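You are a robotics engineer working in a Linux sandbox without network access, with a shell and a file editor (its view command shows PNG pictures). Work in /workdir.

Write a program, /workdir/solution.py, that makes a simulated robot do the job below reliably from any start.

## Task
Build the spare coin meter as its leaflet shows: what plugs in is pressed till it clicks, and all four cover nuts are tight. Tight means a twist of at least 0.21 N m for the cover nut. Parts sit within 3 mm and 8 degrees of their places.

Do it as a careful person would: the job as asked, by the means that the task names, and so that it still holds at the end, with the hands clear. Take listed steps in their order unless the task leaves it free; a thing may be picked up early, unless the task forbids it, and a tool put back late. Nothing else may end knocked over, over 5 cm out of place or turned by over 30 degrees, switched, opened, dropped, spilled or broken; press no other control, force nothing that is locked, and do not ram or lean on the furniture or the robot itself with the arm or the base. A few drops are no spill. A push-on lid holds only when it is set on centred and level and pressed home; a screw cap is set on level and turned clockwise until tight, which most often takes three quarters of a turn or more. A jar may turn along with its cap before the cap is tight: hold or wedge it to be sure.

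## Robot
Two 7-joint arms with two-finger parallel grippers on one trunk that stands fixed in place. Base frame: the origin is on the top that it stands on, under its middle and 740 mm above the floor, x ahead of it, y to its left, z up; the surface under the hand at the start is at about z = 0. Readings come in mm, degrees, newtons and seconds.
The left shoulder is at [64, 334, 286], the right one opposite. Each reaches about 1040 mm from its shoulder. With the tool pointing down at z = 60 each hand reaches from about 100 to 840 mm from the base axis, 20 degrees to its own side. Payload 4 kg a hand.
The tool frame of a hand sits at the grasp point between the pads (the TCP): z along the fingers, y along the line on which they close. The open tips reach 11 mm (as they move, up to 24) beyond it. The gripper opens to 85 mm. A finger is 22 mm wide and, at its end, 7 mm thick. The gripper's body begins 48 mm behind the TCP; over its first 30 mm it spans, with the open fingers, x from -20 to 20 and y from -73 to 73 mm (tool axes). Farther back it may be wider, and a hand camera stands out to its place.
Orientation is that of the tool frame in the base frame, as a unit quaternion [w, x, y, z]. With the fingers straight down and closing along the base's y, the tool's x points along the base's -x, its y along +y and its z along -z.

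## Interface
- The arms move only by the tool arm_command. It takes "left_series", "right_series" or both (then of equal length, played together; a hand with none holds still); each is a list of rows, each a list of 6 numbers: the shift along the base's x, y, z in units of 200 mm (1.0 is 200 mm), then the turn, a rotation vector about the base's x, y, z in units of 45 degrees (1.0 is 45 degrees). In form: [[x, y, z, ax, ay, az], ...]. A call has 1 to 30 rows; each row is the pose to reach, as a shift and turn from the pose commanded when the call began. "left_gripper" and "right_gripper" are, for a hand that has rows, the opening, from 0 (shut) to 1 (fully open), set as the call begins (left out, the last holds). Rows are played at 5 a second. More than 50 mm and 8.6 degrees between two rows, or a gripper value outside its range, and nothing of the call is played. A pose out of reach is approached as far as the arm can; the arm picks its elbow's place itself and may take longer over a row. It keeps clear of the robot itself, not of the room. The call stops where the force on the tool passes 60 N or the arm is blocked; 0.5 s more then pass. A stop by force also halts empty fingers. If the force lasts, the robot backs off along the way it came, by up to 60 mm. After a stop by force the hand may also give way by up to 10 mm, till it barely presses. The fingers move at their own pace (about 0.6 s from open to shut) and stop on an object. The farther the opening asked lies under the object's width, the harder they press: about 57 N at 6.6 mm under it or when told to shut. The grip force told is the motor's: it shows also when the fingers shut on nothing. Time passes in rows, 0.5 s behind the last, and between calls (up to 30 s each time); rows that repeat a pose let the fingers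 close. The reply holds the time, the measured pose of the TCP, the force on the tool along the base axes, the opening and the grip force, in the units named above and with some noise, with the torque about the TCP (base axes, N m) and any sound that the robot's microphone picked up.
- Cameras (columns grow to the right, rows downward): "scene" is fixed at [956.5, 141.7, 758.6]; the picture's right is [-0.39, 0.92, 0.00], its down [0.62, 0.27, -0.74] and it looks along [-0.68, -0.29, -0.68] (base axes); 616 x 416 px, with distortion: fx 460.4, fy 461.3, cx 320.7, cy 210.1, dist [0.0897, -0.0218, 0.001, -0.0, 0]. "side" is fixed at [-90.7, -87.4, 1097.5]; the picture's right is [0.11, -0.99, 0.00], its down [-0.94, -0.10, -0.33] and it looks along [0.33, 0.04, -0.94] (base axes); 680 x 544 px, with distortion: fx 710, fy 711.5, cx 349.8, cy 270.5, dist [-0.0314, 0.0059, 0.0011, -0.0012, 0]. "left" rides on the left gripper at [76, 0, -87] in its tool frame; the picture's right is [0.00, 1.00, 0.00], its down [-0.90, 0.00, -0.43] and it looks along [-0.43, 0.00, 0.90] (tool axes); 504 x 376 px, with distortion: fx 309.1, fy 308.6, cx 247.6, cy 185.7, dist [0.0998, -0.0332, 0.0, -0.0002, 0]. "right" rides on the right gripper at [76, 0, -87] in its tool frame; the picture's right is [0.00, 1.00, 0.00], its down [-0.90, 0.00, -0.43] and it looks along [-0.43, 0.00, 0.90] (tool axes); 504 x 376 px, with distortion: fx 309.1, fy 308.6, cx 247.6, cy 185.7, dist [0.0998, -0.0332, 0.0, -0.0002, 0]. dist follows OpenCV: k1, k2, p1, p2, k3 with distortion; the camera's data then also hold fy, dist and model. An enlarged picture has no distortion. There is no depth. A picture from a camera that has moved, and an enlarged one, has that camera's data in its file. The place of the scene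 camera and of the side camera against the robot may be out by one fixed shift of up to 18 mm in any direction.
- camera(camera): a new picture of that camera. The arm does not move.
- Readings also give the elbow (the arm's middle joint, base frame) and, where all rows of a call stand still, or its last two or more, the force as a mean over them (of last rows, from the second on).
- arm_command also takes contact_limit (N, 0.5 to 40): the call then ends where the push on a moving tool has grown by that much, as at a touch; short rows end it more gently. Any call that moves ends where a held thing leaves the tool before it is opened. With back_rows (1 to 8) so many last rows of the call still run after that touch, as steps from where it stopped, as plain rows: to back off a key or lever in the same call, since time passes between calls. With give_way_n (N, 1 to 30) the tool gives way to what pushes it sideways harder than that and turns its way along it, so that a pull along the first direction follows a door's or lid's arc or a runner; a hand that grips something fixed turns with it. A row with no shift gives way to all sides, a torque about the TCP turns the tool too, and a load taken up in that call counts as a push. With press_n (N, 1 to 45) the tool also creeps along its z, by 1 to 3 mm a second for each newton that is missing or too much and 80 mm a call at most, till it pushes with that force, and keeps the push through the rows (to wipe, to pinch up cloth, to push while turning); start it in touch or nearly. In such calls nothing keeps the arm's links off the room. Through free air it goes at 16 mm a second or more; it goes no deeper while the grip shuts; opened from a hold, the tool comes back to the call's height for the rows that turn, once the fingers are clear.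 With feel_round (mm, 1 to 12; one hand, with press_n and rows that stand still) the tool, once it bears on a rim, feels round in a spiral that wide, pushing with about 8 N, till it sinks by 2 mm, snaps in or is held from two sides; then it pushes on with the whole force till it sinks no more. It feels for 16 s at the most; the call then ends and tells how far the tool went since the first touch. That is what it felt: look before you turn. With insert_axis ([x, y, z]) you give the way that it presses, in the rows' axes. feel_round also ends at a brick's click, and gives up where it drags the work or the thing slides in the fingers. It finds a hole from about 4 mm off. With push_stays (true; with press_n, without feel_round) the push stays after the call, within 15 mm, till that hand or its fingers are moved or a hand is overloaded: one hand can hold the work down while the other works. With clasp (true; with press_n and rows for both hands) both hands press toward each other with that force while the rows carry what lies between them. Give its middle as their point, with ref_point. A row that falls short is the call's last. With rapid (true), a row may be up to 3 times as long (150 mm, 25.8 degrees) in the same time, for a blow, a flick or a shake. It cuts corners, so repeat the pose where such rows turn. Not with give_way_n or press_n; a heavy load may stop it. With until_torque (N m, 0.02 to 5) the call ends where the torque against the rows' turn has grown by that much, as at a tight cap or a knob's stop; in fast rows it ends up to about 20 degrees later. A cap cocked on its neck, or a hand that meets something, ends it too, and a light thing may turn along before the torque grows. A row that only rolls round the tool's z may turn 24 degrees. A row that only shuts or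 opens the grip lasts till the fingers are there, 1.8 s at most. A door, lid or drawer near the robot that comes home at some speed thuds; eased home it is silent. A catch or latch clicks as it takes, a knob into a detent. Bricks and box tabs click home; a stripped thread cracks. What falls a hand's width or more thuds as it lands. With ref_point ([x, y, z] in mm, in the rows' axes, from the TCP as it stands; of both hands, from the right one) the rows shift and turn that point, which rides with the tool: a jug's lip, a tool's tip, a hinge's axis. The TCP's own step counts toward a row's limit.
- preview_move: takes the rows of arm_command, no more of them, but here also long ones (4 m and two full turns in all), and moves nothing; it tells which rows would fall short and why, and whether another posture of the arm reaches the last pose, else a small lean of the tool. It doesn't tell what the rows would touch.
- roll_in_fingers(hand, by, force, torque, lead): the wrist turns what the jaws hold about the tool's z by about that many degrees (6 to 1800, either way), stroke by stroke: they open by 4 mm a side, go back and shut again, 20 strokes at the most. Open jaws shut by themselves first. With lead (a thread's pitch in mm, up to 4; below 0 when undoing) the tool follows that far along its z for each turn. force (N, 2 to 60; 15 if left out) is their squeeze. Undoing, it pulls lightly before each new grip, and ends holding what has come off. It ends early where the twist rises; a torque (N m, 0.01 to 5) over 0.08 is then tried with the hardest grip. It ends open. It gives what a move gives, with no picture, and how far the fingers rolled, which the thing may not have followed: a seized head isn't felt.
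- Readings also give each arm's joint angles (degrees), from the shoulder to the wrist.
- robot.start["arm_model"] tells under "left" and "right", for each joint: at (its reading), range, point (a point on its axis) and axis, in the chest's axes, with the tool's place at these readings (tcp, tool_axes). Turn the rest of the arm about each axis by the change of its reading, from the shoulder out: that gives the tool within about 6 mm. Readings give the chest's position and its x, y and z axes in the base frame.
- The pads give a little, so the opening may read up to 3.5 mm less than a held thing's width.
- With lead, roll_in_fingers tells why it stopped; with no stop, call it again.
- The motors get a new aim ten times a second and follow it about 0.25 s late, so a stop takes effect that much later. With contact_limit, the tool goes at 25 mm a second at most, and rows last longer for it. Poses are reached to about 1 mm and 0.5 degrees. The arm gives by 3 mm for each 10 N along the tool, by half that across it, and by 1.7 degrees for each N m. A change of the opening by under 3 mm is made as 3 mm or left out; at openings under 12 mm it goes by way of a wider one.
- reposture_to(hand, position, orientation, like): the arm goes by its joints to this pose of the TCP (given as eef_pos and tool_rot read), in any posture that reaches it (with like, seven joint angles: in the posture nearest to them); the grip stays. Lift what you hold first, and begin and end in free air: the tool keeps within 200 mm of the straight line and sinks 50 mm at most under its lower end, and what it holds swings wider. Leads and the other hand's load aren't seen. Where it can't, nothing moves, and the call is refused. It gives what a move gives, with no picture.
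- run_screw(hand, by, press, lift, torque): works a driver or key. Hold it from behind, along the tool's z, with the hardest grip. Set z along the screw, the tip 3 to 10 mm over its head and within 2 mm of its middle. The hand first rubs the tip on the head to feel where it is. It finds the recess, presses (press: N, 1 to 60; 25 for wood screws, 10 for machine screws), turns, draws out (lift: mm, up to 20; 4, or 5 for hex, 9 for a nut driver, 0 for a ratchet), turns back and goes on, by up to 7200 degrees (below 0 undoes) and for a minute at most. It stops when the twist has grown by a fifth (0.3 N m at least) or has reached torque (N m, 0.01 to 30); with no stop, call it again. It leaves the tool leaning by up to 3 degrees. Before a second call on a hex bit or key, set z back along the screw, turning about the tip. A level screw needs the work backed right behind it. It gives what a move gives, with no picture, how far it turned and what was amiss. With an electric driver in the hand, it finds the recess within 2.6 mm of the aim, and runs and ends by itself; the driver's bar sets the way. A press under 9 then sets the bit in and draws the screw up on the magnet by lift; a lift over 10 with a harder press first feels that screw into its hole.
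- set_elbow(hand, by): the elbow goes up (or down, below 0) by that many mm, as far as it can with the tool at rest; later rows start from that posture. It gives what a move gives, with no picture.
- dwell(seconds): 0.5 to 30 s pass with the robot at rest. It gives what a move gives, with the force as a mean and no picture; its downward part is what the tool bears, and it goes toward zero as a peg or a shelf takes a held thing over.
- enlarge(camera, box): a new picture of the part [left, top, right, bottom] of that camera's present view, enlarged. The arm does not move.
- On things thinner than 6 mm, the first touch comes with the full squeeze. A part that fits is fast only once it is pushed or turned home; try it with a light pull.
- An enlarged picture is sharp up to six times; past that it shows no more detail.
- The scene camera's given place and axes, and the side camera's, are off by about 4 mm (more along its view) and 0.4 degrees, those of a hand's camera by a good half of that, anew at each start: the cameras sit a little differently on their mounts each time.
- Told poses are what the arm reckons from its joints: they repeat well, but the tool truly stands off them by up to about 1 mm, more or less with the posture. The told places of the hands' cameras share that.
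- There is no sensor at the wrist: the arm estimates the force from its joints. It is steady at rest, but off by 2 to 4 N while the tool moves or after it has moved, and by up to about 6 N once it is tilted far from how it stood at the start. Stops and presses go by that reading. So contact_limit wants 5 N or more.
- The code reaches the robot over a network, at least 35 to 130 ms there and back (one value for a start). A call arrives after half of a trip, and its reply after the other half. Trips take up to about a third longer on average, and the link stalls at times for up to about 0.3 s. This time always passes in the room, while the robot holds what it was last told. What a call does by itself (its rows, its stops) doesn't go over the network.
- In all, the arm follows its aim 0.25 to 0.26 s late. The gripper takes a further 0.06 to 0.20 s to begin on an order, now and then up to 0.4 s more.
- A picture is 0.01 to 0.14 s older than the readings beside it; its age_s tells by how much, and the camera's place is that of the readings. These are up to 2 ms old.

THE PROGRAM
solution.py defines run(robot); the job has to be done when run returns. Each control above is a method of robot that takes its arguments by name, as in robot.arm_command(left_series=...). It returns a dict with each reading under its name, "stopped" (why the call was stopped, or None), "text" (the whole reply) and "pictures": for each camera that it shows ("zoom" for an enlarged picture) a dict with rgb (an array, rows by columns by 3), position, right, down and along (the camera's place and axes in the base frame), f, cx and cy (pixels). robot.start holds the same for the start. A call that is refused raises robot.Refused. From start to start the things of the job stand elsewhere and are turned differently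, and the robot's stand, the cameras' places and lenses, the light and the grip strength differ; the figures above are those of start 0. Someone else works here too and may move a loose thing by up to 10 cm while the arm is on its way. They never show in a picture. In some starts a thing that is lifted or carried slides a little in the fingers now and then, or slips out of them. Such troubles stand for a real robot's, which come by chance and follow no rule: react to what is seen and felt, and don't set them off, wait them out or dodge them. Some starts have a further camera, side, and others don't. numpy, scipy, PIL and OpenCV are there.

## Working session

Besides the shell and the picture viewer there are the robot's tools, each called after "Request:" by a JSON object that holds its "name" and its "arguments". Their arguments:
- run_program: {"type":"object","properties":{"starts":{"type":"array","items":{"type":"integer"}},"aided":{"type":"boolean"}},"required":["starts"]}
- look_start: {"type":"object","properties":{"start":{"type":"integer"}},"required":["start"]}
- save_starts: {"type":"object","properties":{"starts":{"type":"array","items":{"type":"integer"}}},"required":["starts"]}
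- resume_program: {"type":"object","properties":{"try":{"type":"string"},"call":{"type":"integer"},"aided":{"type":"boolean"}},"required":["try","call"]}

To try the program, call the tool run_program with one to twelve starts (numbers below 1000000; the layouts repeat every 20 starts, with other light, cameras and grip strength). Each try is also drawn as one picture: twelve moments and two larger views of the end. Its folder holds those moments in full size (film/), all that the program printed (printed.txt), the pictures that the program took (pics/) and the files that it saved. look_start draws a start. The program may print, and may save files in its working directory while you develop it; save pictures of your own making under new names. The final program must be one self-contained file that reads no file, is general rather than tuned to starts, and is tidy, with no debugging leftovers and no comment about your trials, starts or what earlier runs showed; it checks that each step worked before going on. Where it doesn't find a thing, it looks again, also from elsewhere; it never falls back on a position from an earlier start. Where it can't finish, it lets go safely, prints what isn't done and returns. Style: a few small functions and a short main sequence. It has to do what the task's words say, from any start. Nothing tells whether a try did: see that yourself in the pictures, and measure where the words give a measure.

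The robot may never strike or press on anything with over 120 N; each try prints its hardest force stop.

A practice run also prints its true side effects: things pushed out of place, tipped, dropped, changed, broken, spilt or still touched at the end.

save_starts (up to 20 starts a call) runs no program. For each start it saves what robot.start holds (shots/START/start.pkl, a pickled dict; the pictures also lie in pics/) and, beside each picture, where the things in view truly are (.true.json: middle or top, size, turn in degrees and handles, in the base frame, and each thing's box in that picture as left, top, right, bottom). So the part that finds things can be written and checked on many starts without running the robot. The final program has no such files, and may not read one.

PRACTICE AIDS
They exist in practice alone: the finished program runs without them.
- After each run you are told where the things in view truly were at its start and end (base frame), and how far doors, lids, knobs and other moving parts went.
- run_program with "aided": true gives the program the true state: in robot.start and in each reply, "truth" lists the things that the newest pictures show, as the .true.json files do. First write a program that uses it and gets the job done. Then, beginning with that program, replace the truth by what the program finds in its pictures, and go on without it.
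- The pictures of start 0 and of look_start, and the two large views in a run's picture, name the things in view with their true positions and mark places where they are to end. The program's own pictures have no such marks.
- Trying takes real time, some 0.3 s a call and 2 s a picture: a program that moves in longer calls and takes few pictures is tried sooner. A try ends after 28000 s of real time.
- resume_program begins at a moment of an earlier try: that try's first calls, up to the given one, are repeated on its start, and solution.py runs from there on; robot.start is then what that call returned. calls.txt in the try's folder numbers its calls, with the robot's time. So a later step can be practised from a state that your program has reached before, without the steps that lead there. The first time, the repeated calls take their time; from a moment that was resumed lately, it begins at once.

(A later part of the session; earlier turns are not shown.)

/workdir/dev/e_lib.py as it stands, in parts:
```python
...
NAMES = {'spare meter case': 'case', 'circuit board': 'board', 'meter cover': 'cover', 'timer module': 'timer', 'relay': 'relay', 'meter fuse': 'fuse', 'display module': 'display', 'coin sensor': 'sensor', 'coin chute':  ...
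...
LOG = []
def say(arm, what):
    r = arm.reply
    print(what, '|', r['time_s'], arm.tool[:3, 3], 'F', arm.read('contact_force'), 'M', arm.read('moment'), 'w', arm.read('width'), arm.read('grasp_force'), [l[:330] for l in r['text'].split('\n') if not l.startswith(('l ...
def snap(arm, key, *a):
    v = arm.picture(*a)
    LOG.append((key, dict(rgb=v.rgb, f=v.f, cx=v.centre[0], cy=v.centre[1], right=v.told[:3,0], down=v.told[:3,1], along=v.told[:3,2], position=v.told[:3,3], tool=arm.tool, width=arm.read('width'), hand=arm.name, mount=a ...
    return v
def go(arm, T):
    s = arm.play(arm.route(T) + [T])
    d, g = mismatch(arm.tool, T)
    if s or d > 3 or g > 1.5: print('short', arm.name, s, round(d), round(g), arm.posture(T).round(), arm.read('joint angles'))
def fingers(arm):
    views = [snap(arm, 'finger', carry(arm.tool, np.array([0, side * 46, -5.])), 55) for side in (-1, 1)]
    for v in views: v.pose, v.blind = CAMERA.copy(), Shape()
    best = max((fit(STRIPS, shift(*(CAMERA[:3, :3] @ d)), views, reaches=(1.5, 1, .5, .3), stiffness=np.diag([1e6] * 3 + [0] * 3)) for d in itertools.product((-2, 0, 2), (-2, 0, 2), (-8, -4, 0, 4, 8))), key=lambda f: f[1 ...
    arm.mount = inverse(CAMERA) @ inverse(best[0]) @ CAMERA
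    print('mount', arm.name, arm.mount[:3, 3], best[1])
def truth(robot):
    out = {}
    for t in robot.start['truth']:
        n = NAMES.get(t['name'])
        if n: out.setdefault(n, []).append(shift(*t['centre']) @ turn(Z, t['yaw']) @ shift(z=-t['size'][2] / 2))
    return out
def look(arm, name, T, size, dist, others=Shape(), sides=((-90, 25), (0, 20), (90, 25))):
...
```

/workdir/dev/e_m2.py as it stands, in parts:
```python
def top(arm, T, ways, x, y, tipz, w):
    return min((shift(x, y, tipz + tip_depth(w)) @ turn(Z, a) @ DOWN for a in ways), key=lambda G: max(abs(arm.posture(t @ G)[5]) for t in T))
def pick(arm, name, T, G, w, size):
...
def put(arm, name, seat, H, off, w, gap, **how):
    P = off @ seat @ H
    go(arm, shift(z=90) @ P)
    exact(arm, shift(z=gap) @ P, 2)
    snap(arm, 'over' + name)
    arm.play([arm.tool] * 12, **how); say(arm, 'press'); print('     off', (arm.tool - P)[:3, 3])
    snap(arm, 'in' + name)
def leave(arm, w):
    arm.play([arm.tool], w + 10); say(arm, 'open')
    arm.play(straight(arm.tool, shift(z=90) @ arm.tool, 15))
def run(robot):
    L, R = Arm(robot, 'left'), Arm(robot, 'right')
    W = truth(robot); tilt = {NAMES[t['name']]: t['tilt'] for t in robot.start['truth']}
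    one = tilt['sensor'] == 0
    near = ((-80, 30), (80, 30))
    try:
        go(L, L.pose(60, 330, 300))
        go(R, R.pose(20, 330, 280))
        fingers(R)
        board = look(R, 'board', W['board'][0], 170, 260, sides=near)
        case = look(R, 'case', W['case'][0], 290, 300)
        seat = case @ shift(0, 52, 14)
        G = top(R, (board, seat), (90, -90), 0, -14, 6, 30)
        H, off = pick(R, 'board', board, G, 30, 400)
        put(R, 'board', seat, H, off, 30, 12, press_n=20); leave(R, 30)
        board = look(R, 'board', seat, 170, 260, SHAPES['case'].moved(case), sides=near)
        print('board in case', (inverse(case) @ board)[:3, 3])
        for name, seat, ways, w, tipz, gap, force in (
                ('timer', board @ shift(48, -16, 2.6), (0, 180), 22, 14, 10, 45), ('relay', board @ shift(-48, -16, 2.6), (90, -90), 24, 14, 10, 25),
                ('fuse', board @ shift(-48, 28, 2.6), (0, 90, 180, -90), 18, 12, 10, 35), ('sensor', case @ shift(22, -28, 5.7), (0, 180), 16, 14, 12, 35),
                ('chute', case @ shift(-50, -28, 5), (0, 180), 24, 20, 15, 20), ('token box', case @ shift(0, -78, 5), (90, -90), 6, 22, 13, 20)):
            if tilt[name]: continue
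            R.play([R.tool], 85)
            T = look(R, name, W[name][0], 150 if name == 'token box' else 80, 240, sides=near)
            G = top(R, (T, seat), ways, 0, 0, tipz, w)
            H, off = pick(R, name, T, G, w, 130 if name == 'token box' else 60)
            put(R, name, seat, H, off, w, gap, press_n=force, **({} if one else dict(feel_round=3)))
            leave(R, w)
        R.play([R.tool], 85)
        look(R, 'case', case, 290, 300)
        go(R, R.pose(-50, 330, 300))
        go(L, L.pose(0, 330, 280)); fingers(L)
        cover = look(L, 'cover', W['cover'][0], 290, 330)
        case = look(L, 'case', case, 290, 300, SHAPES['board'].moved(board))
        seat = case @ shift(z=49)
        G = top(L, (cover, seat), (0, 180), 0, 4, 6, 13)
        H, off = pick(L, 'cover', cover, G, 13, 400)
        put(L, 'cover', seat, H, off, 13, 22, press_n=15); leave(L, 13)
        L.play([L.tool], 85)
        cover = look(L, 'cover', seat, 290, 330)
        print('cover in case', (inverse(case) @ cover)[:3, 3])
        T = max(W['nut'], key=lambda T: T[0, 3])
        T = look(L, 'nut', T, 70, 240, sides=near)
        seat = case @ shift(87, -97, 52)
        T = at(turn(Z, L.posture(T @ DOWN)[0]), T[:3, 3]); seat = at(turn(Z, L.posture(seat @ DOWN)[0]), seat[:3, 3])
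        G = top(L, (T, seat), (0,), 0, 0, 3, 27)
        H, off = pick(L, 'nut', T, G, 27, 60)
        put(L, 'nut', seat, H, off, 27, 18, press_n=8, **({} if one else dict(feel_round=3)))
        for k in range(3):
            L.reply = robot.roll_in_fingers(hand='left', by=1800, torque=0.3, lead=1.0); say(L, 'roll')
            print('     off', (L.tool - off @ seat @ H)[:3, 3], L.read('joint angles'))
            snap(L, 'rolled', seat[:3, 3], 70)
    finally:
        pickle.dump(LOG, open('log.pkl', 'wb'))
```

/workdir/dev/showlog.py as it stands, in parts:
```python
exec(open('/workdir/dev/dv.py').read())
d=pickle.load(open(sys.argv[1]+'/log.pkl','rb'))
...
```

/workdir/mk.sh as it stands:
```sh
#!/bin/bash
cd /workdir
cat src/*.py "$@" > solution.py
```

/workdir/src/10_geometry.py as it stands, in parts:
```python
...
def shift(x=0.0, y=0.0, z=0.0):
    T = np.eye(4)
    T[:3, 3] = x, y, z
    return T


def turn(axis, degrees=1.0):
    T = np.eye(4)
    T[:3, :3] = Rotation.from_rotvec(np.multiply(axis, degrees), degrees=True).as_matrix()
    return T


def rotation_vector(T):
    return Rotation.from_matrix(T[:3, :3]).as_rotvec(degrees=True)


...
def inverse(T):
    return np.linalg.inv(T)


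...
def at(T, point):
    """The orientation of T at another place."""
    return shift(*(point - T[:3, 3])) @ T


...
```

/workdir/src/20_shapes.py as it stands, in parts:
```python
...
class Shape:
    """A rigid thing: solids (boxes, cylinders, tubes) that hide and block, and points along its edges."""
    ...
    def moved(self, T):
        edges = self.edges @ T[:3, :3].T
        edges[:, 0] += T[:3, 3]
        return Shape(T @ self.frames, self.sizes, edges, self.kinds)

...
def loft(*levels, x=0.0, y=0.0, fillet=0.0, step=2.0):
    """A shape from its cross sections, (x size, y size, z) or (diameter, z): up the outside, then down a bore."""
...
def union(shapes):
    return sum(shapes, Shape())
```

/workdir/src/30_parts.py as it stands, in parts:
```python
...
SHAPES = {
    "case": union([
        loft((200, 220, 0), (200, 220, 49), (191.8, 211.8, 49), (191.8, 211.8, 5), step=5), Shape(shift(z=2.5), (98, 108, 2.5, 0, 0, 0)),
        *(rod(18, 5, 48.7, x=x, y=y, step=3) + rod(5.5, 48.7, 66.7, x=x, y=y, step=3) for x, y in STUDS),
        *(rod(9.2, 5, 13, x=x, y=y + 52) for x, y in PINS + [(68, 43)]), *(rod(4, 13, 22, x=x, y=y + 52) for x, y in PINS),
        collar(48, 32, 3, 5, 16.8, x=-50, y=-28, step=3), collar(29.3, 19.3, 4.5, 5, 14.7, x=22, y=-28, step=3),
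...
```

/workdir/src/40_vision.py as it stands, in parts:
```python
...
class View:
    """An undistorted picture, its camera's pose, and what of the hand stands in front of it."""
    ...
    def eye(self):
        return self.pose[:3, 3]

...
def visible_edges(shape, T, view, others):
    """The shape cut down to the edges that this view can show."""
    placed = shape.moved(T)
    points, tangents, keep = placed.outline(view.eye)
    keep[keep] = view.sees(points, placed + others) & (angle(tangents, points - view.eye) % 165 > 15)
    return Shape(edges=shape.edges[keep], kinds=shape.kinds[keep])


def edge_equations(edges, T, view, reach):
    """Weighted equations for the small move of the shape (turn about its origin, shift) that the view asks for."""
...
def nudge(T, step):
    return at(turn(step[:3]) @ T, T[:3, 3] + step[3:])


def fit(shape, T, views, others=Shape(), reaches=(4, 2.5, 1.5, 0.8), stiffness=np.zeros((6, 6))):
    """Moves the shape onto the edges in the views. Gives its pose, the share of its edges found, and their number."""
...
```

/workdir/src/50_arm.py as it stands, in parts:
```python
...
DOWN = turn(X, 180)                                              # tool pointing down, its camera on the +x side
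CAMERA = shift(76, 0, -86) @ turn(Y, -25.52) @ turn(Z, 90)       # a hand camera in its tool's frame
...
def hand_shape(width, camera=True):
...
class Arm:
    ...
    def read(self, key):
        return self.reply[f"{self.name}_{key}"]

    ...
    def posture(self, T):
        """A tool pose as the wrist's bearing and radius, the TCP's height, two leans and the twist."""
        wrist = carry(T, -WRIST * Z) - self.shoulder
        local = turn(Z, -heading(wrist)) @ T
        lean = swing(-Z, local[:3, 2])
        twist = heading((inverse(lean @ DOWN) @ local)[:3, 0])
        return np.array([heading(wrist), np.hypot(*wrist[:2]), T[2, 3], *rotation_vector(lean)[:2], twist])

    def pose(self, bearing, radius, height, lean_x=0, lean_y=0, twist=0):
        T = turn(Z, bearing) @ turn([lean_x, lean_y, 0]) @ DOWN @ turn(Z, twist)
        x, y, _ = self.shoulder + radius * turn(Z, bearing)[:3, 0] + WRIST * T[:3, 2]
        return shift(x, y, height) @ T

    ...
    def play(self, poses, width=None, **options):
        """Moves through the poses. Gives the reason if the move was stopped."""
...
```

View /workdir/dev/m.png

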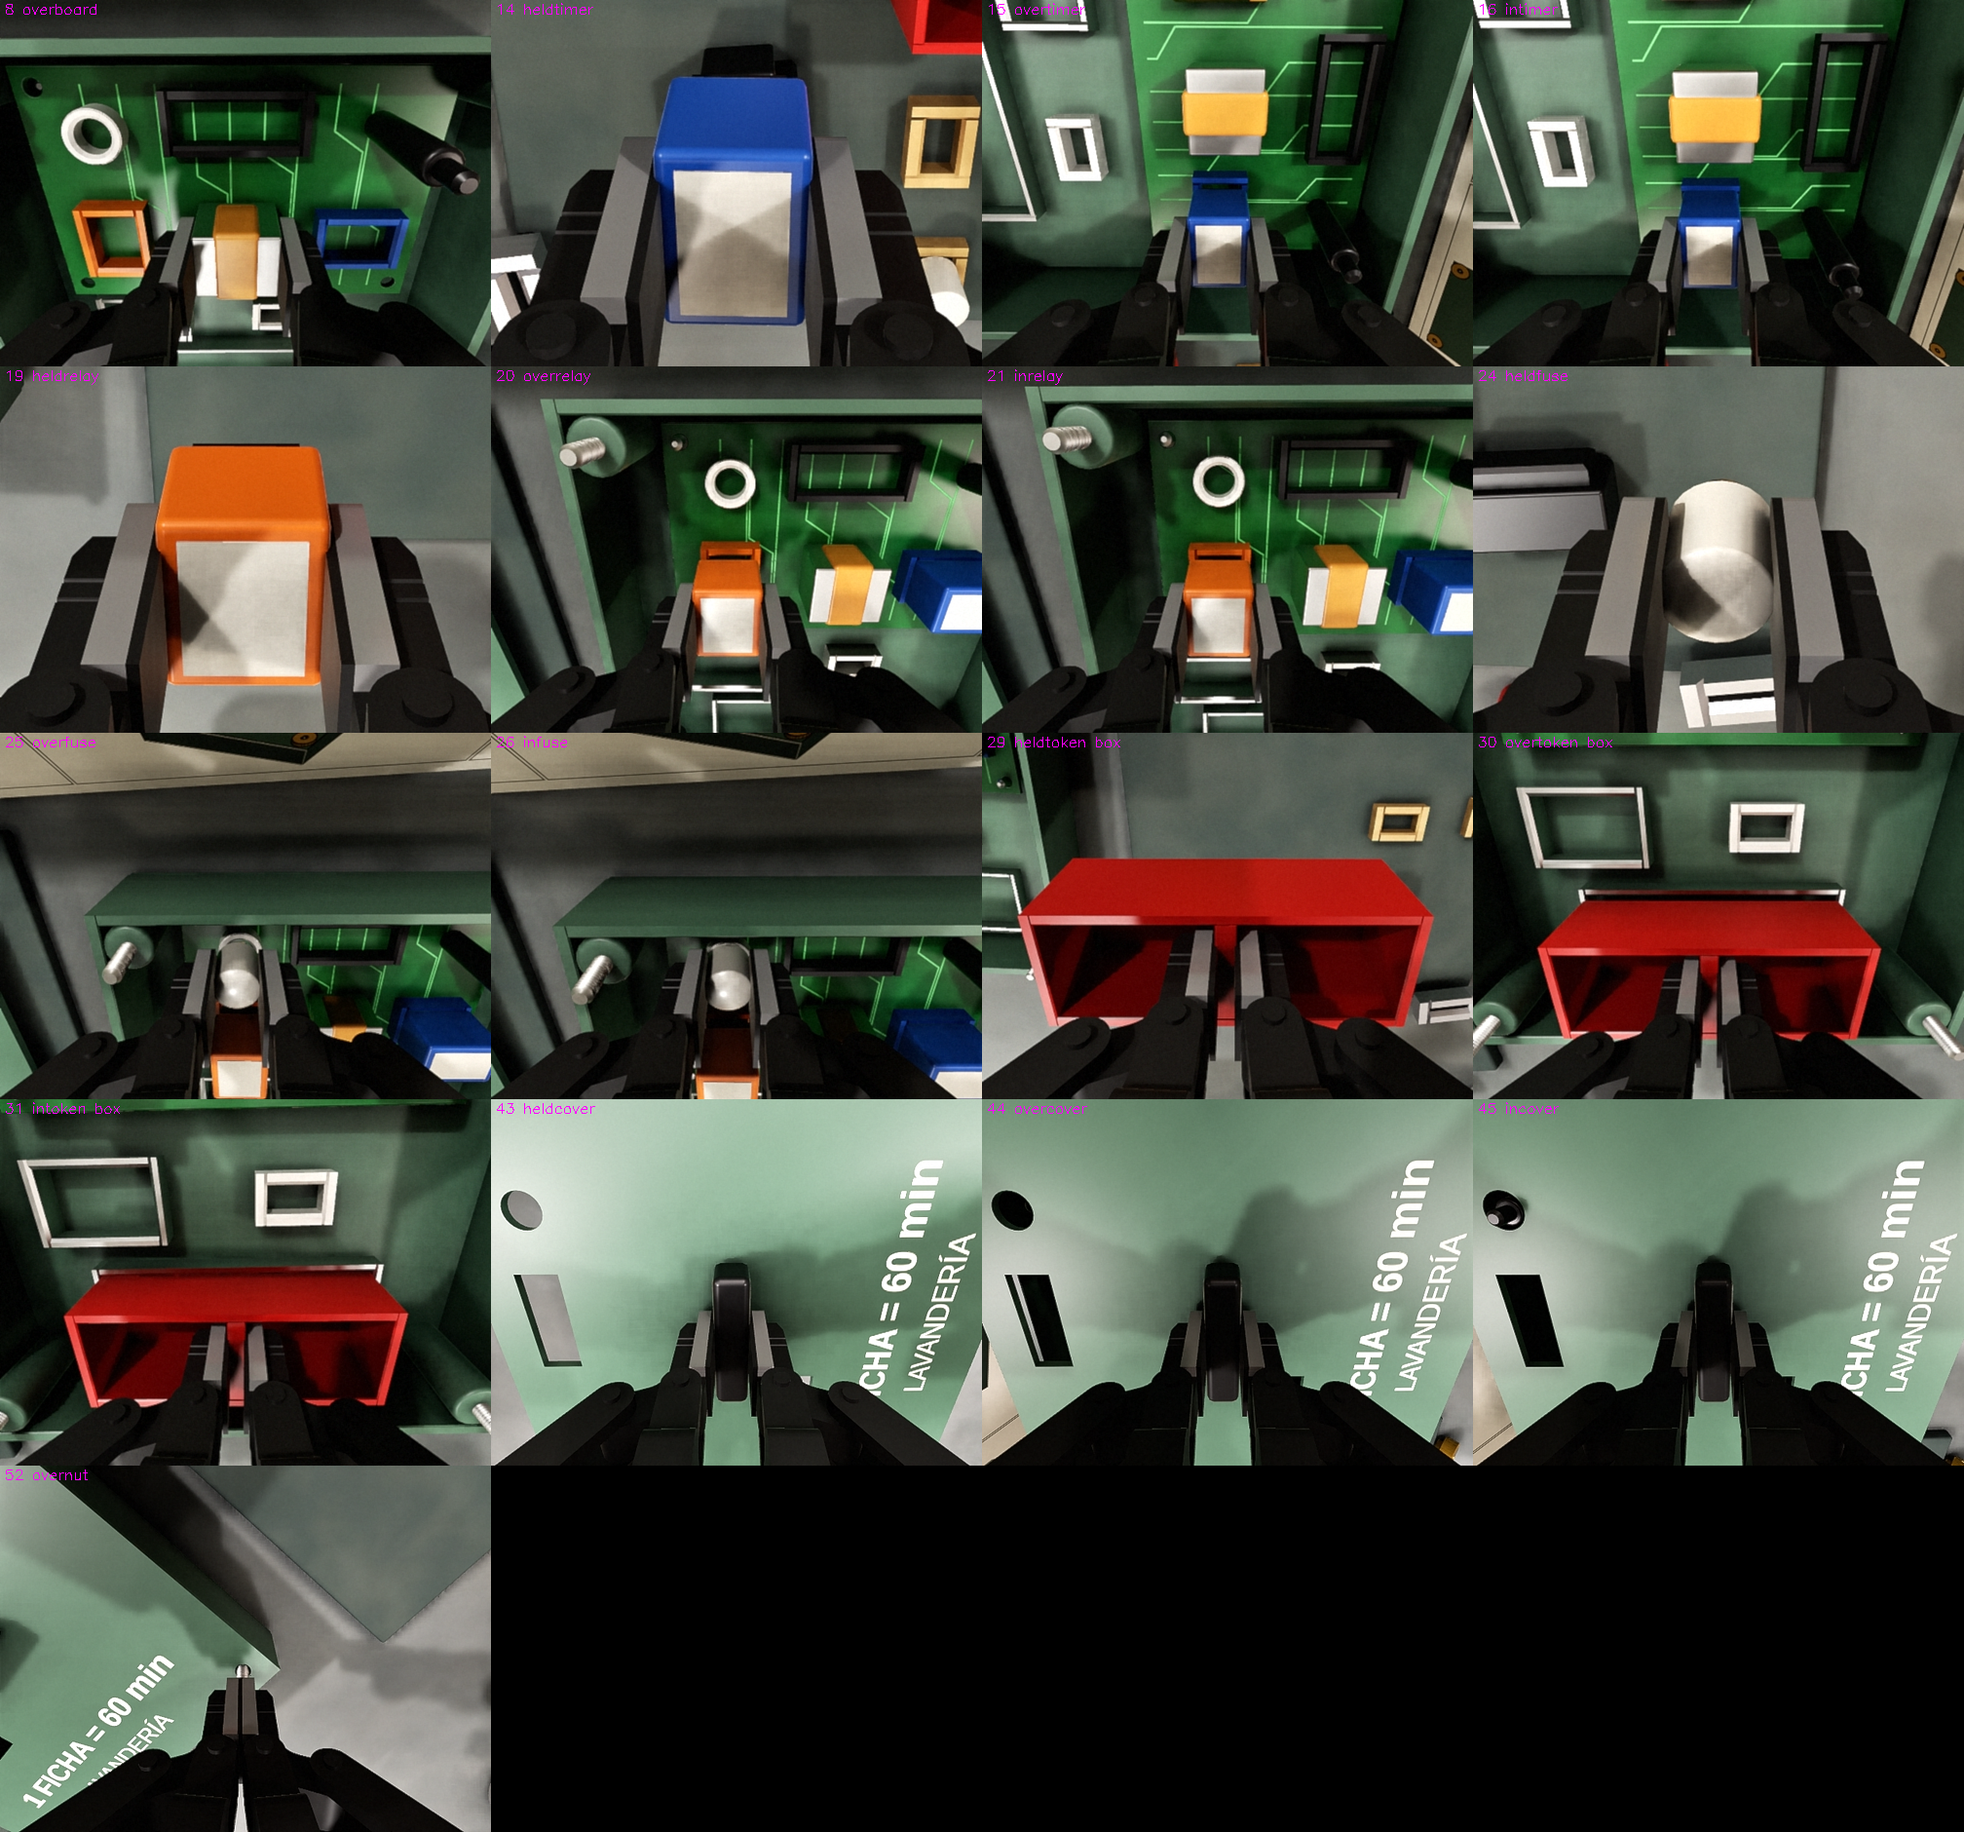

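```bash
cd /workdir
python3 - <<'E'
s=open('dev/e_m2.py').read()
s=s[:s.index('def run(robot)')]+'''def run(robot):
    L, R = Arm(robot, 'left'), Arm(robot, 'right')
    W = truth(robot); tilt = {NAMES[t['name']]: t['tilt'] for t in robot.start['truth']}
    one = tilt['sensor'] == 0
    near = ((-80, 30), (80, 30))
    try:
        go(L, L.pose(60, 330, 300))
        go(R, R.pose(20, 330, 280))
        fingers(R)
        board = look(R, 'board', W['board'][0], 170, 260, sides=near)
        case = look(R, 'case', W['case'][0], 290, 300)
        seat = case @ shift(0, 52, 14.7)
        G = top(R, (board, seat), (90, -90), 0, -14, 6, 30)
        H, off = pick(R, 'board', board, G, 30, 400)
        put(R, 'board', seat, H, off, 30, 12, press_n=20); leave(R, 30)
        board = look(R, 'board', seat, 170, 260, SHAPES['case'].moved(case), sides=near)
        for name, seat, ways, w, tipz, gap, force in (
                ('relay', board @ shift(-48, -16, 2.6), (90, -90), 24, 14, 10, 45),
                ('chute', case @ shift(-50, -28, 6), (0, 180), 24, 20, 15, 20)):
            if tilt[name]: continue
            R.play([R.tool], 85)
            T = look(R, name, W[name][0], 80, 240, sides=near)
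            G = top(R, (T, seat), ways, 0, 0, tipz, w)
            H, off = pick(R, name, T, G, w, 60)
            put(R, name, seat, H, off, w, gap, press_n=force)
            leave(R, w)
        R.play([R.tool], 85)
        go(R, R.pose(-50, 330, 300))
        go(L, L.pose(0, 330, 280)); fingers(L)
        cover = look(L, 'cover', W['cover'][0], 290, 330)
        case = look(L, 'case', case, 290, 300, SHAPES['board'].moved(board))
        seat = case @ shift(z=49.5)
        G = top(L, (cover, seat), (0, 180), 0, 4, 6, 13)
        H, off = pick(L, 'cover', cover, G, 13, 400)
        put(L, 'cover', seat, H, off, 13, 22, press_n=15)
        L.play([L.tool] * 10, press_n=25); say(L, 'again'); print('     off', (L.tool - off @ seat @ H)[:3, 3])
        leave(L, 13)
        L.play([L.tool], 85)
        cover = look(L, 'cover', seat, 290, 330)
        print('cover in case', (inverse(case) @ cover)[:3, 3])
        T = max(W['nut'], key=lambda T: np.linalg.norm(T[:2, 3] - (60, 330)))
        if not one:
            T = look(L, 'nut', T, 70, 240, sides=near)
            seat = cover @ shift(87, -97, 3)
            T = at(turn(Z, L.posture(T @ DOWN)[0]), T[:3, 3]); seat = at(turn(Z, L.posture(seat @ DOWN)[0]), seat[:3, 3])
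            G = top(L, (T, seat), (0,), 0, 0, 3, 27)
            H, off = pick(L, 'nut', T, G, 27, 60)
            if L.read('width') > 5:
                put(L, 'nut', seat, H, off, 27, 18, press_n=8)
                for k in range(3):
                    L.reply = robot.roll_in_fingers(hand='left', by=1800, torque=0.3, lead=1.0); say(L, 'roll')
                    print('     off', (L.tool - off @ seat @ H)[:3, 3], L.read('joint angles'))
                    snap(L, 'rolled', seat[:3, 3], 70)
                leave(L, 27)
        for name, seat, ways, w, tipz, gap in (('mouthpiece', cover @ shift(-50, -28, -4), (0, 180), 22, 8.5, 10), ('cap', cover @ shift(50, 82, 3), (0, 180), 24, 3, 17)):
            L.play([L.tool], 85)
            T = look(L, name, W[name][0], 80, 240, sides=((-130, 30), (130, 30)))
            if name == 'cap': T = at(seat, T[:3, 3])
            G = top(L, (T, seat), ways, 0, 0, tipz, w)
            H, off = pick(L, name, T, G, w, 60)
            put(L, name, seat, H, off, w, gap, press_n=45)
            leave(L, w)
            L.play([L.tool], 85)
            T = look(L, name, seat, 80, 240, sides=near)
            print('seated', (inverse(cover) @ T)[:3, 3])
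    finally:
        pickle.dump(LOG, open('log.pkl', 'wb'))
'''
open('dev/e_m3.py','w').write(s)
E
cat > dev/pr.sh <<'E'
#!/bin/bash
grep -v -e single -e '^down' -e '^lift' -e '^open' -e ' err ' $1/printed.txt | sed -e 's/"\(right\|left\) joints allow[^"]*"//' | cut -c1-${2:-400}
E
chmod +x dev/pr.sh; ./mk.sh dev/e_lib.py dev/e_m3.py && python3 -c "import solution"
```

```text
(no output)
```

Request:
{"name": "run_program", "arguments": {"starts": [1,23], "aided": true}}

```text
start 1: the program ran to its end; ended at 218 s after 156 calls; force stops 0; side effects: none; picture: runs/013_start1/film.png
truly, at the start (base frame, mm): spare meter case middle [315.0, 107.0, 34.0], turned -92.0 degrees; circuit board middle [399.0, -126.0, 43.0], turned -90.0 degrees; coin chute middle [417.0, -260.0, 28.0], turned -94.0 degrees; token box middle [300.0, -106.0, 29.0], turned -90.0 degrees; meter cover middle [353.0, 360.0, 32.0], turned -90.0 degrees; relay middle [235.0, -73.0, 24.0], turned -90.0 degrees; timer module middle [235.0, -143.0, 24.0], turned -90.0 degrees; display module middle [161.0, -277.0, 20.0], turned -136.0 degrees; meter fuse middle [345.0, -262.0, 18.0], turned -46.0 degrees; coin sensor middle [300.0, -212.0, 23.0], turned -90.0 degrees; cover nut middle [208.0, 384.0, 16.0], turned -103.0 degrees; cover nut middle [39.0, 411.0, 7.0], turned 64.0 degrees; cover nut middle [212.0, 320.0, 16.0], turned 177.0 degrees; cover nut middle [193.0, 270.0, 16.0], turned -90.0 degrees; start button cap middle [115.0, -110.0, 8.0], turned 69.0 degrees; coin mouthpiece middle [173.0, -167.0, 18.0], turned 83.0 degrees
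truly, at the end (base frame, mm): spare meter case middle [315.0, 107.0, 34.0], turned -92.0 degrees; circuit board middle [367.0, 106.0, 40.0], turned -92.0 degrees; coin chute middle [288.0, 159.0, 25.0], turned -92.0 degrees; token box middle [300.0, -106.0, 29.0], turned -90.0 degrees; meter cover middle [313.0, 106.0, 78.0], turned -91.0 degrees; relay middle [353.0, 155.0, 33.0], turned -91.0 degrees; timer module middle [235.0, -143.0, 24.0], turned -90.0 degrees; display module middle [161.0, -277.0, 20.0], turned -136.0 degrees; meter fuse middle [343.0, -263.0, 18.0], turned -135.0 degrees; coin sensor middle [300.0, -212.0, 23.0], turned -90.0 degrees; cover nut middle [208.0, 384.0, 16.0], turned -103.0 degrees; cover nut middle [39.0, 411.0, 7.0], turned 64.0 degrees; cover nut middle [212.0, 320.0, 16.0], turned 177.0 degrees; cover nut middle [193.0, 270.0, 16.0], turned -90.0 degrees; start button cap middle [393.0, 55.0, 79.0], turned 69.0 degrees; coin mouthpiece middle [271.0, -21.0, 9.0], turned 166.0 degrees
2, -0.19] w 22.1 47.6 ["left joints allow a turn about the tool's z of: [330.0, -40.0]"]
held mouthpiece [-0.59  0.08 -0.3 ] [ 0.    0.04 -0.  ] 0.45 137
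short left None 180 102 [ -38.  280.  173.    0.   -1. -126.] [108.6, 47.9, 84.3, 108.2, 129.9, -73.3, -175.2]
     err [ -16.94 -178.47   68.41] [   1.1     0.04 -101.72]
     err [ -16.94 -178.47   68.41] [   1.1     0.04 -101.72]
press | 177.1 [268.7 -20.5  88.7] F [-0.3, 1.4, -0.6] M [-0.03, 0.11, 0.02] w 22.1 47.5 ["left joints allow a turn about the tool's z of: [360.0, 0.0]"]
     off [ -16.84 -178.17    5.91]
open | 178.2 [268.7 -20.5  88.9] F [-0.4, 1.3, -0.2] M [-0.01, 0.1, 0.01] w 31.5 0.1 ["left joints allow a turn about the tool's z of: [360.0, 0.0]"]
short left None 156 32 [-77. 268. 179.  15.   5. -35.] [108.9, 47.8, 85.1, 107.8, 130.2, -74.2, -175.3]
mouthpiece [283.09 160.46  50.58] [ -2.07   6.73 -93.03] moved [-2.93  1.7   0.84] 0.17 240
     single [-0.29  0.07  0.09] [ 0.12 -0.44  0.41] 0.14
     single [0.07 0.37 0.68] [0.79 1.02 0.15] 0.2
seated [-51.61 -30.97  -3.11]
short left None 58 8 [-112.  218.  106.   20.  -22.  -19.] [137.0, 20.1, 47.6, 145.0, 112.4, -0.2, -120.2]
cap [ 115.15 -109.14   -0.86] [ 3.12 -1.21 68.34] moved [ 0.15  0.86 -1.36] 0.74 124
     single [ 0.13 -0.34 -1.03] [ 0.12  0.68 -0.01] 0.76
     single [-0.47 -0.45 -1.29] [-0.14 -0.34 -0.27] 0.68
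down | 198.7 [ 113.9 -109.3   26.1] F [0.2, 1.1, -0.8] M [-0.03, -0.01, 0.02] w 39.9 0.0 ["left joints allow a turn about the tool's z of: [340.0, -30.0]"]
shut | 199.8 [ 114.  -109.5   26.6] F [-0.2, 0.2, -0.3] M [0.08, -0.09, -0.02] w 23.9 47.6 ["left joints allow a turn about the tool's z of: [340.0, -30.0]"]
lift | 202.0 [ 113.8 -109.7  137. ] F [0.1, 0.7, -0.9] M [-0.13, 0.02, -0.14] w 23.9 47.7 ["left joints allow a turn about the tool's z of: [340.0, -40.0]"]
held cap [-0.39  0.06 -0.26] [ 0.    0.01 -0.  ] 0.34 56
     err [-0.3  -0.19 -0.29] [-0.16  0.09 -0.02]
press | 208.7 [392.7  54.7  94.8] F [-11.2, 7.0, 46.3] M [0.25, 0.42, 0.16] w 23.9 47.7 ["left joints allow a turn about the tool's z of: [290.0, -110.0]"]
     off [-0.   -0.79  9.11]
open | 210.7 [392.6  54.7  94.8] F [-0.2, 0.2, 0.2] M [0.09, -0.07, 0.02] w 33.6 0.0 ["left joints allow a turn about the tool's z of: [290.0, -110.0]"]
cap [393.8   55.08  55.14] [  0.99  -1.72 -92.2 ] moved [ 0.72 -0.67 -3.25] 0.3 121
     single [-0.19 -0.37  0.72] [-0.05  0.11 -0.18] 0.27
     single [0.25 0.15 0.48] [-0.16 -0.26 -0.08] 0.3
seated [50.64 82.7  -0.26]

start 23: the program ran to its end; ended at 418 s after 163 calls; force stops 0; side effects: none; picture: runs/013_start23/film.png
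truly, at the start (base frame, mm): spare meter case middle [383.0, 145.0, 34.0], turned -93.0 degrees; circuit board middle [461.0, -78.0, 43.0], turned -90.0 degrees; coin chute middle [553.0, -205.0, 12.0], turned -53.0 degrees; token box middle [362.0, -58.0, 29.0], turned -90.0 degrees; meter cover middle [403.0, 410.0, 32.0], turned -90.0 degrees; relay middle [297.0, -25.0, 24.0], turned -90.0 degrees; timer module middle [297.0, -95.0, 24.0], turned -90.0 degrees; display module middle [299.0, -155.0, 20.0], turned -86.0 degrees; meter fuse middle [365.0, -220.0, 23.0], turned -90.0 degrees; coin sensor middle [467.0, -192.0, 17.0], turned 24.0 degrees; cover nut middle [110.0, 402.0, 7.0], turned 14.0 degrees; cover nut middle [285.0, 558.0, 7.0], turned 123.0 degrees; cover nut middle [232.0, 390.0, 16.0], turned -172.0 degrees; cover nut middle [201.0, 331.0, 11.0], turned 39.0 degrees; start button cap middle [182.0, -136.0, 8.0], turned 47.0 degrees; coin mouthpiece middle [214.0, -228.0, 18.0], turned 99.0 degrees
truly, at the end (base frame, mm): spare meter case middle [383.0, 145.0, 34.0], turned -93.0 degrees; circuit board middle [435.0, 143.0, 40.0], turned -93.0 degrees; coin chute middle [553.0, -205.0, 12.0], turned -53.0 degrees; token box middle [362.0, -58.0, 29.0], turned -90.0 degrees; meter cover middle [384.0, 144.0, 61.0], turned -93.0 degrees; relay middle [421.0, 192.0, 33.0], turned -92.0 degrees; timer module middle [297.0, -95.0, 24.0], turned -90.0 degrees; display module middle [299.0, -155.0, 20.0], turned -86.0 degrees; meter fuse middle [365.0, -220.0, 23.0], turned -90.0 degrees; coin sensor middle [467.0, -192.0, 17.0], turned 24.0 degrees; cover nut middle [110.0, 402.0, 7.0], turned 14.0 degrees; cover nut middle [281.0, 63.0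, 61.0], turned 137.0 degrees; cover nut middle [232.0, 390.0, 16.0], turned -172.0 degrees; cover nut middle [201.0, 331.0, 11.0], turned 38.0 degrees; start button cap middle [470.0, 83.0, 67.0], turned 41.0 degrees; coin mouthpiece middle [358.0, 195.0, 58.0], turned -93.0 degrees
 0.22] w 38.3 0.0 ["left joints allow a turn about the tool's z of: [210.0, -210.0]"]
shut | 361.3 [ 214.2 -228.1   43.3] F [-1.1, -0.5, 0.4] M [0.03, -0.14, 0.27] w 22.0 49.1 ["left joints allow a turn about the tool's z of: [210.0, -210.0]"]
lift | 363.5 [ 213.8 -228.   153.4] F [-0.6, 0.9, -1.2] M [-0.15, -0.03, 0.05] w 22.0 48.8 ["left joints allow a turn about the tool's z of: [200.0, -210.0]"]
held mouthpiece [-0.02  0.02 -0.06] [0. 0. 0.] 0.39 124
     err [-0.97  0.52  0.94] [0.14 0.12 0.03]
     err [-0.87  0.42  0.94] [0.14 0.28 0.03]
press | 373.9 [358.1 194.6  78.4] F [-11.5, 1.7, 45.2] M [0.11, 0.26, 0.15] w 22.0 48.6 ["left joints allow a turn about the tool's z of: [360.0, -130.0]", 'heard: snap']
     off [-1.07 -0.48 -0.36]
open | 375.4 [357.9 194.7  78.3] F [-0.3, 0.1, -1.5] M [-0.09, -0.01, 0.18] w 31.7 0.2 ["left joints allow a turn about the tool's z of: [360.0, -140.0]"]
mouthpiece [360.27 195.96  49.07] [  2.41  -1.91 -92.77] moved [0.03 0.33 3.36] 0.59 378
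     single [-0.06 -1.05 -0.31] [-0.24  0.28 -0.1 ] 0.75
     single [0.49 1.77 2.37] [ 1.32  0.85 -0.35] 0.74
seated [-50.34 -27.97  -0.64]
cap [ 183.66 -135.52   -1.39] [ 1.28 -1.93 48.38] moved [ 1.66  0.48 -1.89] 0.58 120
     single [-0.05 -0.33  0.46] [-1.82 -0.38 -0.07] 0.58
     single [-0.68 -0.41 -1.5 ] [0.17 1.7  0.28] 0.76
down | 397.5 [ 185.  -136.1   30.6] F [-0.8, 3.1, 8.6] M [-0.15, -0.42, 0.09] w 40.9 0.9 ["left joints allow a turn about the tool's z of: [330.0, 0.0]"]
shut | 398.7 [ 187.  -136.7   31.1] F [2.5, 3.2, 9.7] M [-0.16, -0.16, 0.0] w 23.6 48.8 ["left joints allow a turn about the tool's z of: [330.0, 0.0]"]
lift | 400.9 [ 184.  -136.   136.4] F [-1.1, 0.4, 1.1] M [-0.03, -0.19, 0.12] w 23.6 48.9 ["left joints allow a turn about the tool's z of: [330.0, -20.0]"]
held cap [0.03 0.05 0.01] [ 0. -0. -0.] 0.16 46
     err [-0.82  0.2  -0.47] [-0.12 -0.44  0.02]
     err [0.48 0.   0.43] [0.14 0.12 0.1 ]
press | 408.6 [465.8  82.8  82.6] F [-9.3, -4.3, 43.6] M [-0.24, 0.32, 0.15] w 23.6 48.5 ["left joints allow a turn about the tool's z of: [280.0, -110.0]"]
     off [ 1.68 -7.1   2.63]
open | 410.6 [465.8  82.7  82.5] F [0.8, 0.4, 0.3] M [-0.09, 0.12, 0.07] w 34.0 0.0 ["left joints allow a turn about the tool's z of: [290.0, -110.0]"]
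cap [464.68  91.39  52.32] [  2.09   1.76 -92.77] moved [-0.56  0.99 -0.59] 0.06 124
     single [-0.01 -0.1   0.06] [-0.28  0.03  0.  ] 0.03
     single [ 0.04  0.03 -0.2 ] [ 0.48 -0.   -0.01] 0.09
seated [49.04 81.39  2.41]
```

```bash
cd /workdir && for s in 1 23; do echo == $s; dev/pr.sh runs/013_start$s | tail -n +7 | grep -v '^shut'; done
```

```text
== 1
     off [ 0.59  0.73 -0.1 ]
board [365.63 107.3   14.26] [ -0.05   0.11 -91.44] moved [-0.14  0.27  0.3 ] 0.64 2332
relay [234.33 -71.86   7.84] [ -0.15   0.23 -89.86] moved [-0.67  1.14 -1.16] 0.8 294
held relay [-0.36  0.29 -0.14] [0.02 0.01 0.  ] 0.55 92
press | 69.6 [352.  155.2  54.8] F [-6.5, -15.9, 44.5] M [-0.3, 0.54, 0.03] w 23.9 47.9 [, 'heard: snap']
     off [ 0.75  0.38 -0.22]
chute [ 416.3  -259.06    8.17] [ -0.38   2.55 -93.86] moved [-0.7   0.94 -0.83] 0.31 610
held chute [-0.21  0.23 -0.18] [ 0.04  0.02 -0.  ] 0.37 183
press | 97.1 [288.6 158.8  49.8] F [-1.2, -6.9, 19.7] M [0.2, 0.04, -0.07] w 23.9 47.9 []
     off [ 0.96  0.43 -0.  ]
mount left [-0.46  1.55  2.22] 0.8476446543787274
cover [353.64 361.46  21.19] [  0.3    0.06 -89.98] moved [0.64 1.46 0.19] 0.88 1473
case [312.41 107.9   -0.07] [  0.06  -0.22 -91.6 ] moved [-1.36 -0.41  0.6 ] 0.4 3609
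held cover [-0.23  0.27 -0.44] [ 0.02 -0.01  0.  ] 0.44 157
press | 139.9 [316.2 107.7  98. ] F [-3.4, 3.9, 13.3] M [-0.18, 0.1, -0.11] w 14.1 47.7 []
     off [ 0.48  0.11 17.61]
again | 142.7 [316.2 107.7  97.8] F [-4.8, 4.3, 20.4] M [0.36, -0.03, 0.15] w 14.1 48.3 []
     off [ 0.48  0.11 17.41]
cover [312.55 108.01  54.22] [  0.45  -0.7  -91.6 ] moved [0.3  0.02 4.78] 0.19 1407
cover in case [-0.02  0.32 54.28]
mouthpiece [ 173.89 -166.48    8.47] [-0.32 -0.15 83.5 ] moved [ 0.89  0.52 -1.03] 0.67 365
held mouthpiece [-0.59  0.08 -0.3 ] [ 0.    0.04 -0.  ] 0.45 137
short left None 180 102 [ -38.  280.  173.    0.   -1. -126.] [108.6, 47.9, 84.3, 108.2, 129.9, -73.3, -175.2]
press | 177.1 [268.7 -20.5  88.7] F [-0.3, 1.4, -0.6] M [-0.03, 0.11, 0.02] w 22.1 47.5 []
     off [ -16.84 -178.17    5.91]
short left None 156 32 [-77. 268. 179.  15.   5. -35.] [108.9, 47.8, 85.1, 107.8, 130.2, -74.2, -175.3]
mouthpiece [283.09 160.46  50.58] [ -2.07   6.73 -93.03] moved [-2.93  1.7   0.84] 0.17 240
seated [-51.61 -30.97  -3.11]
short left None 58 8 [-112.  218.  106.   20.  -22.  -19.] [137.0, 20.1, 47.6, 145.0, 112.4, -0.2, -120.2]
cap [ 115.15 -109.14   -0.86] [ 3.12 -1.21 68.34] moved [ 0.15  0.86 -1.36] 0.74 124
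held cap [-0.39  0.06 -0.26] [ 0.    0.01 -0.  ] 0.34 56
press | 208.7 [392.7  54.7  94.8] F [-11.2, 7.0, 46.3] M [0.25, 0.42, 0.16] w 23.9 47.7 []
     off [-0.   -0.79  9.11]
cap [393.8   55.08  55.14] [  0.99  -1.72 -92.2 ] moved [ 0.72 -0.67 -3.25] 0.3 121
seated [50.64 82.7  -0.26]
== 23
     off [ 0.63  1.55 -1.13]
board [435.89 141.46  13.73] [  0.2    0.08 -92.76] moved [ 0.61 -0.22 -0.88] 0.38 2320
relay [297.83 -23.57   8.09] [  0.17   0.49 -90.18] moved [ 0.83  1.43 -0.91] 0.86 294
held relay [0.18 0.42 0.04] [ 0.04 -0.   -0.01] 0.59 93
press | 69.8 [422.6 191.9  55.9] F [-8.1, -11.6, 44.3] M [-0.42, 0.42, 0.16] w 23.9 48.3 [, 'heard: snap']
     off [0.61 3.23 0.79]
mount left [-0.6  -0.08  0.72] 0.8350991742828143
cover [404.44 410.87  20.79] [  0.19   0.04 -90.01] moved [ 1.44  0.87 -0.21] 0.78 1483
case [384.75 145.57  -0.43] [  0.34  -0.3  -92.81] moved [1.31 1.6  0.03] 0.62 3571
held cover [-0.54  0.32 -0.75] [ 0.07 -0.02 -0.1 ] 0.48 153
press | 112.8 [387.6 145.1  80.8] F [-2.8, 0.1, 9.2] M [0.18, 0.26, 0.25] w 14.0 48.4 []
     off [ 0.47 -0.54  0.15]
again | 115.4 [387.6 145.1  80.8] F [-4.7, 2.8, 18.9] M [-0.42, 0.19, 0.09] w 14.0 49.7 []
     off [ 0.47 -0.54  0.15]
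cover [385.77 144.32  49.71] [  0.25  -0.08 -92.78] moved [ 1.37 -1.23  0.64] 0.67 1469
cover in case [ 1.16  1.44 50.13]
nut [285.95 558.05  -0.96] [ -0.2    1.98 122.89] moved [ 0.95  0.05 -0.96] 0.55 174
held nut [0.47 0.11 0.3 ] [-0.   -0.02  0.  ] 0.36 78
press | 148.3 [285.3  61.4  92.8] F [-1.3, 1.7, 8.9] M [0.03, -0.24, 0.15] w 26.8 48.8 []
     off [ 0.88 -0.5  13.97]
roll | 211.7 [281.3  62.8  85.6] F [-1.0, 1.1, 2.4] M [-0.14, -0.05, 0.07] w 40.9 0.0 ['fingers rolled: 950.0', 'strokes: 6']
     off [-3.12  0.9   6.77] [4.7, 53.2, -75.0, 121.0, 62.2, 61.6, 167.1]
roll | 283.2 [281.3  62.5  82.3] F [-1.4, 0.9, 1.8] M [-0.21, -0.21, 0.08] w 40.9 0.1 ['fingers rolled: 890.0', 'strokes: 6']
     off [-3.12  0.6   3.47] [5.9, 48.7, -69.4, 122.2, 60.2, 54.7, 159.7]
roll | 345.3 [281.4  62.9  81. ] F [-1.2, -1.9, 0.0] M [0.27, -0.23, 0.02] w 40.9 0.1 ['fingers rolled: 553.0', 'strokes: 6', 'stopped: the twist at the wrist rose to the torque asked for']
     off [-3.02  1.    2.17] [27.9, 30.3, -30.9, 123.0, 29.7, 33.2, 34.6]
mouthpiece [ 214.17 -227.94   10.09] [ 0.59 -0.25 99.19] moved [0.17 0.06 0.59] 0.35 365
held mouthpiece [-0.02  0.02 -0.06] [0. 0. 0.] 0.39 124
press | 373.9 [358.1 194.6  78.4] F [-11.5, 1.7, 45.2] M [0.11, 0.26, 0.15] w 22.0 48.6 [, 'heard: snap']
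     off [-1.07 -0.48 -0.36]
mouthpiece [360.27 195.96  49.07] [  2.41  -1.91 -92.77] moved [0.03 0.33 3.36] 0.59 378
seated [-50.34 -27.97  -0.64]
cap [ 183.66 -135.52   -1.39] [ 1.28 -1.93 48.38] moved [ 1.66  0.48 -1.89] 0.58 120
held cap [0.03 0.05 0.01] [ 0. -0. -0.] 0.16 46
press | 408.6 [465.8  82.8  82.6] F [-9.3, -4.3, 43.6] M [-0.24, 0.32, 0.15] w 23.6 48.5 []
     off [ 1.68 -7.1   2.63]
cap [464.68  91.39  52.32] [  2.09   1.76 -92.77] moved [-0.56  0.99 -0.59] 0.06 124
seated [49.04 81.39  2.41]
```

```bash
cd /workdir
cat > dev/c1.py <<'E'
exec(open('/workdir/dev/dv.py').read())
FLAT = np.array([[0, 0, 1, 11], [1, 0, 0, 0], [0, 1, 0, 0], [0, 0, 0, 1.]])
STRIPS = union(loft((5.15, 34.1, 0), x=s * 46.92, y=-7.85, step=1) for s in (-1, 1)).moved(FLAT)
def LV(p):
    v=View(p,p['mount'],Shape()); v.blind=hand_shape(round(p['width']),False).moved(p['tool']); return v
def joint(items,fviews,mount,fs=1):
    n=6+6*len(items); moved=np.zeros(n)
    stiff=np.diag([10.]*3+[0]*3+[0]*(n-6))
    for reach in (2,2,1.5,1.5,1,1,1,.7,.7):
        H=stiff+.2*np.eye(n); g=-stiff@moved; sh=[]
        for i,(shape,T,views,others) in enumerate(items+[(STRIPS,np.eye(4),fviews,Shape())]):
            ws=[]
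            for v in views:
                v.pose=v.told@mount
                J,o,w=edge_equations(visible_edges(shape,T,v,others),T,v,reach if i<len(items) else .4); ws.append(w)
                ae=J[:,:3]+np.cross(T[:3,3]-v.eye,J[:,3:])*np.pi/180
                A=np.zeros((len(w),n)); A[:,:6]=np.hstack([-ae@v.pose[:3,:3],-J[:,3:]@v.pose[:3,:3]])
                if i<len(items): A[:,6+6*i:12+6*i]=J
                else: w=w*50
                H+=(A.T*w)@A; g+=A.T@(w*o)
            sh.append(np.concatenate(ws).mean())
        d=np.linalg.solve(H,g); moved+=d
        mount=mount@nudge(np.eye(4),d[:6])
        items=[(s,nudge(T,d[6+6*i:12+6*i]),vs,o) for i,(s,T,vs,o) in enumerate(items)]
    print('mount',mount[:3,3],rotation_vector(mount),np.array(sh))
    for s,T,vs,o in items:
        print('   ',T[:3,3],rotation_vector(T))
        for v in vs:
            G,s2,_=fit(s,T,[v],o,reaches=(1,.7)); print('         single',(G-T)[:3,3],rotation_vector(G@inverse(T)),round(s2,2))
TR={1:dict(case=(315,107,0,-91.5),board=(399,-126,17.4,-90),cover=(353,360,21,-90)),23:dict(case=(383,145,0,-92.8),board=(461,-78,17.4,-90),cover=(403,410,21,-90))}
for s in (1,23):
    LG=pickle.load(open(f'runs/013_start{s}/log.pkl','rb'))
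    for hand in ('right','left'):
        get=lambda k:[LV(p) for kk,p in LG if kk==k and p['hand']==hand]
        fv=get('finger')
        for v in fv: v.told=CAMERA.copy(); v.blind=Shape()
        m=[p['mount'] for k,p in LG if k=='case' and p['hand']==hand][0]
        P=lambda k:shift(*TR[s][k][:3])@turn(Z,TR[s][k][3])
        its=[(SHAPES['case'],P('case'),get('case'),Shape() if hand=='right' else SHAPES['board'].moved(P('case')@shift(0,52,14.5)))]
        its+=[(SHAPES['board'],P('board'),get('board')[:2],Shape())] if hand=='right' else [(SHAPES['cover'],P('cover'),get('cover')[:3],Shape())]
        print(s,hand)
        for it in its: joint([it],fv,m)
E
python3 dev/c1.py
```

```text
1 right
mount [-2.23 -0.15 -2.75] [ 0.31 -0.01  0.16] [0.64 0.94]
    [314.63 109.22  -0.52] [  0.23  -0.   -91.56]
         single [ 0.46 -0.14  0.41] [-0.   -0.26 -0.04] 0.66
         single [-0.32 -0.06  0.02] [ 0.04  0.07 -0.05] 0.68
         single [ 0.18  0.19 -0.15] [-0.12 -0.09  0.1 ] 0.68
mount [-2.51 -0.29 -2.74] [0.22 0.13 0.16] [0.74 0.94]
    [ 399.48 -125.11   17.33] [  0.09  -0.14 -89.93]
         single [-0.15  0.25 -0.45] [ 0.07  0.09 -0.07] 0.76
         single [ 0.05 -0.17 -0.26] [ 0.02 -0.08  0.05] 0.74
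1 left
mount [-0.84  1.01  2.37] [-0.32  0.19 -0.01] [0.64 0.93]
    [314.84 108.1   -0.18] [ -0.11  -0.09 -91.57]
         single [-0.13 -0.04  0.06] [ 0.13  0.17 -0.01] 0.63
         single [ 0.18 -0.03  0.01] [ 0.12 -0.29 -0.03] 0.64
         single [-0.15 -0.04 -0.14] [-0.19  0.05 -0.  ] 0.67
mount [-0.84  1.38  2.25] [-0.11  0.2  -0.  ] [0.89 0.94]
    [353.25 360.67  21.23] [  0.02  -0.15 -89.9 ]
         single [-0.    0.27 -0.56] [ 0.2   0.   -0.02] 0.89
         single [-0.03  0.02 -0.2 ] [ 0.05  0.01 -0.01] 0.91
         single [-0.04 -0.19 -0.11] [-0.08  0.06  0.02] 0.87
23 right
mount [-2.62  2.41  5.5 ] [-0.06  0.07  0.13] [0.43 0.97]
    [383.72 143.5   -0.56] [  0.05  -0.64 -92.74]
         single [ 0.78 -0.48  1.94] [ 0.15 -0.82 -0.07] 0.43
         single [ 0.19 -0.21  0.38] [ 0.44  0.   -0.11] 0.44
         single [-0.29  0.01  0.3 ] [-0.37  0.29 -0.17] 0.47
mount [-2.64  2.33  5.5 ] [-0.11  0.06  0.09] [0.54 0.97]
    [461.96 -77.16  17.06] [ -0.1   -0.28 -90.17]
         single [ 0.31  0.41 -0.68] [ 0.42  0.01 -0.04] 0.75
         single [-0.04  0.13 -0.04] [ 0.42 -0.22  0.05] 0.73
23 left
mount [-0.82 -0.52  0.94] [-0.23  0.08 -0.06] [0.63 0.88]
    [383.88 145.85  -0.52] [  0.17  -0.08 -92.71]
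         single [-0.19 -0.26  0.33] [ 0.1   0.24 -0.  ] 0.64
         single [-0.    0.09 -0.29] [ 0.12 -0.02 -0.03] 0.64
         single [-0.02 -0.09  0.22] [-0.14  0.02  0.02] 0.64
mount [-1.2  -0.26  1.02] [-0.03  0.17 -0.26] [0.88 0.87]
    [404.4  410.75  20.6 ] [  0.07  -0.1  -89.7 ]
         single [ 0.09 -0.02 -0.13] [ 0.16 -0.02 -0.02] 0.85
         single [-0.11  0.02 -0.11] [ 0.04 -0.11 -0.  ] 0.89
         single [0.05 0.05 0.13] [-0.12  0.22 -0.02] 0.84
```

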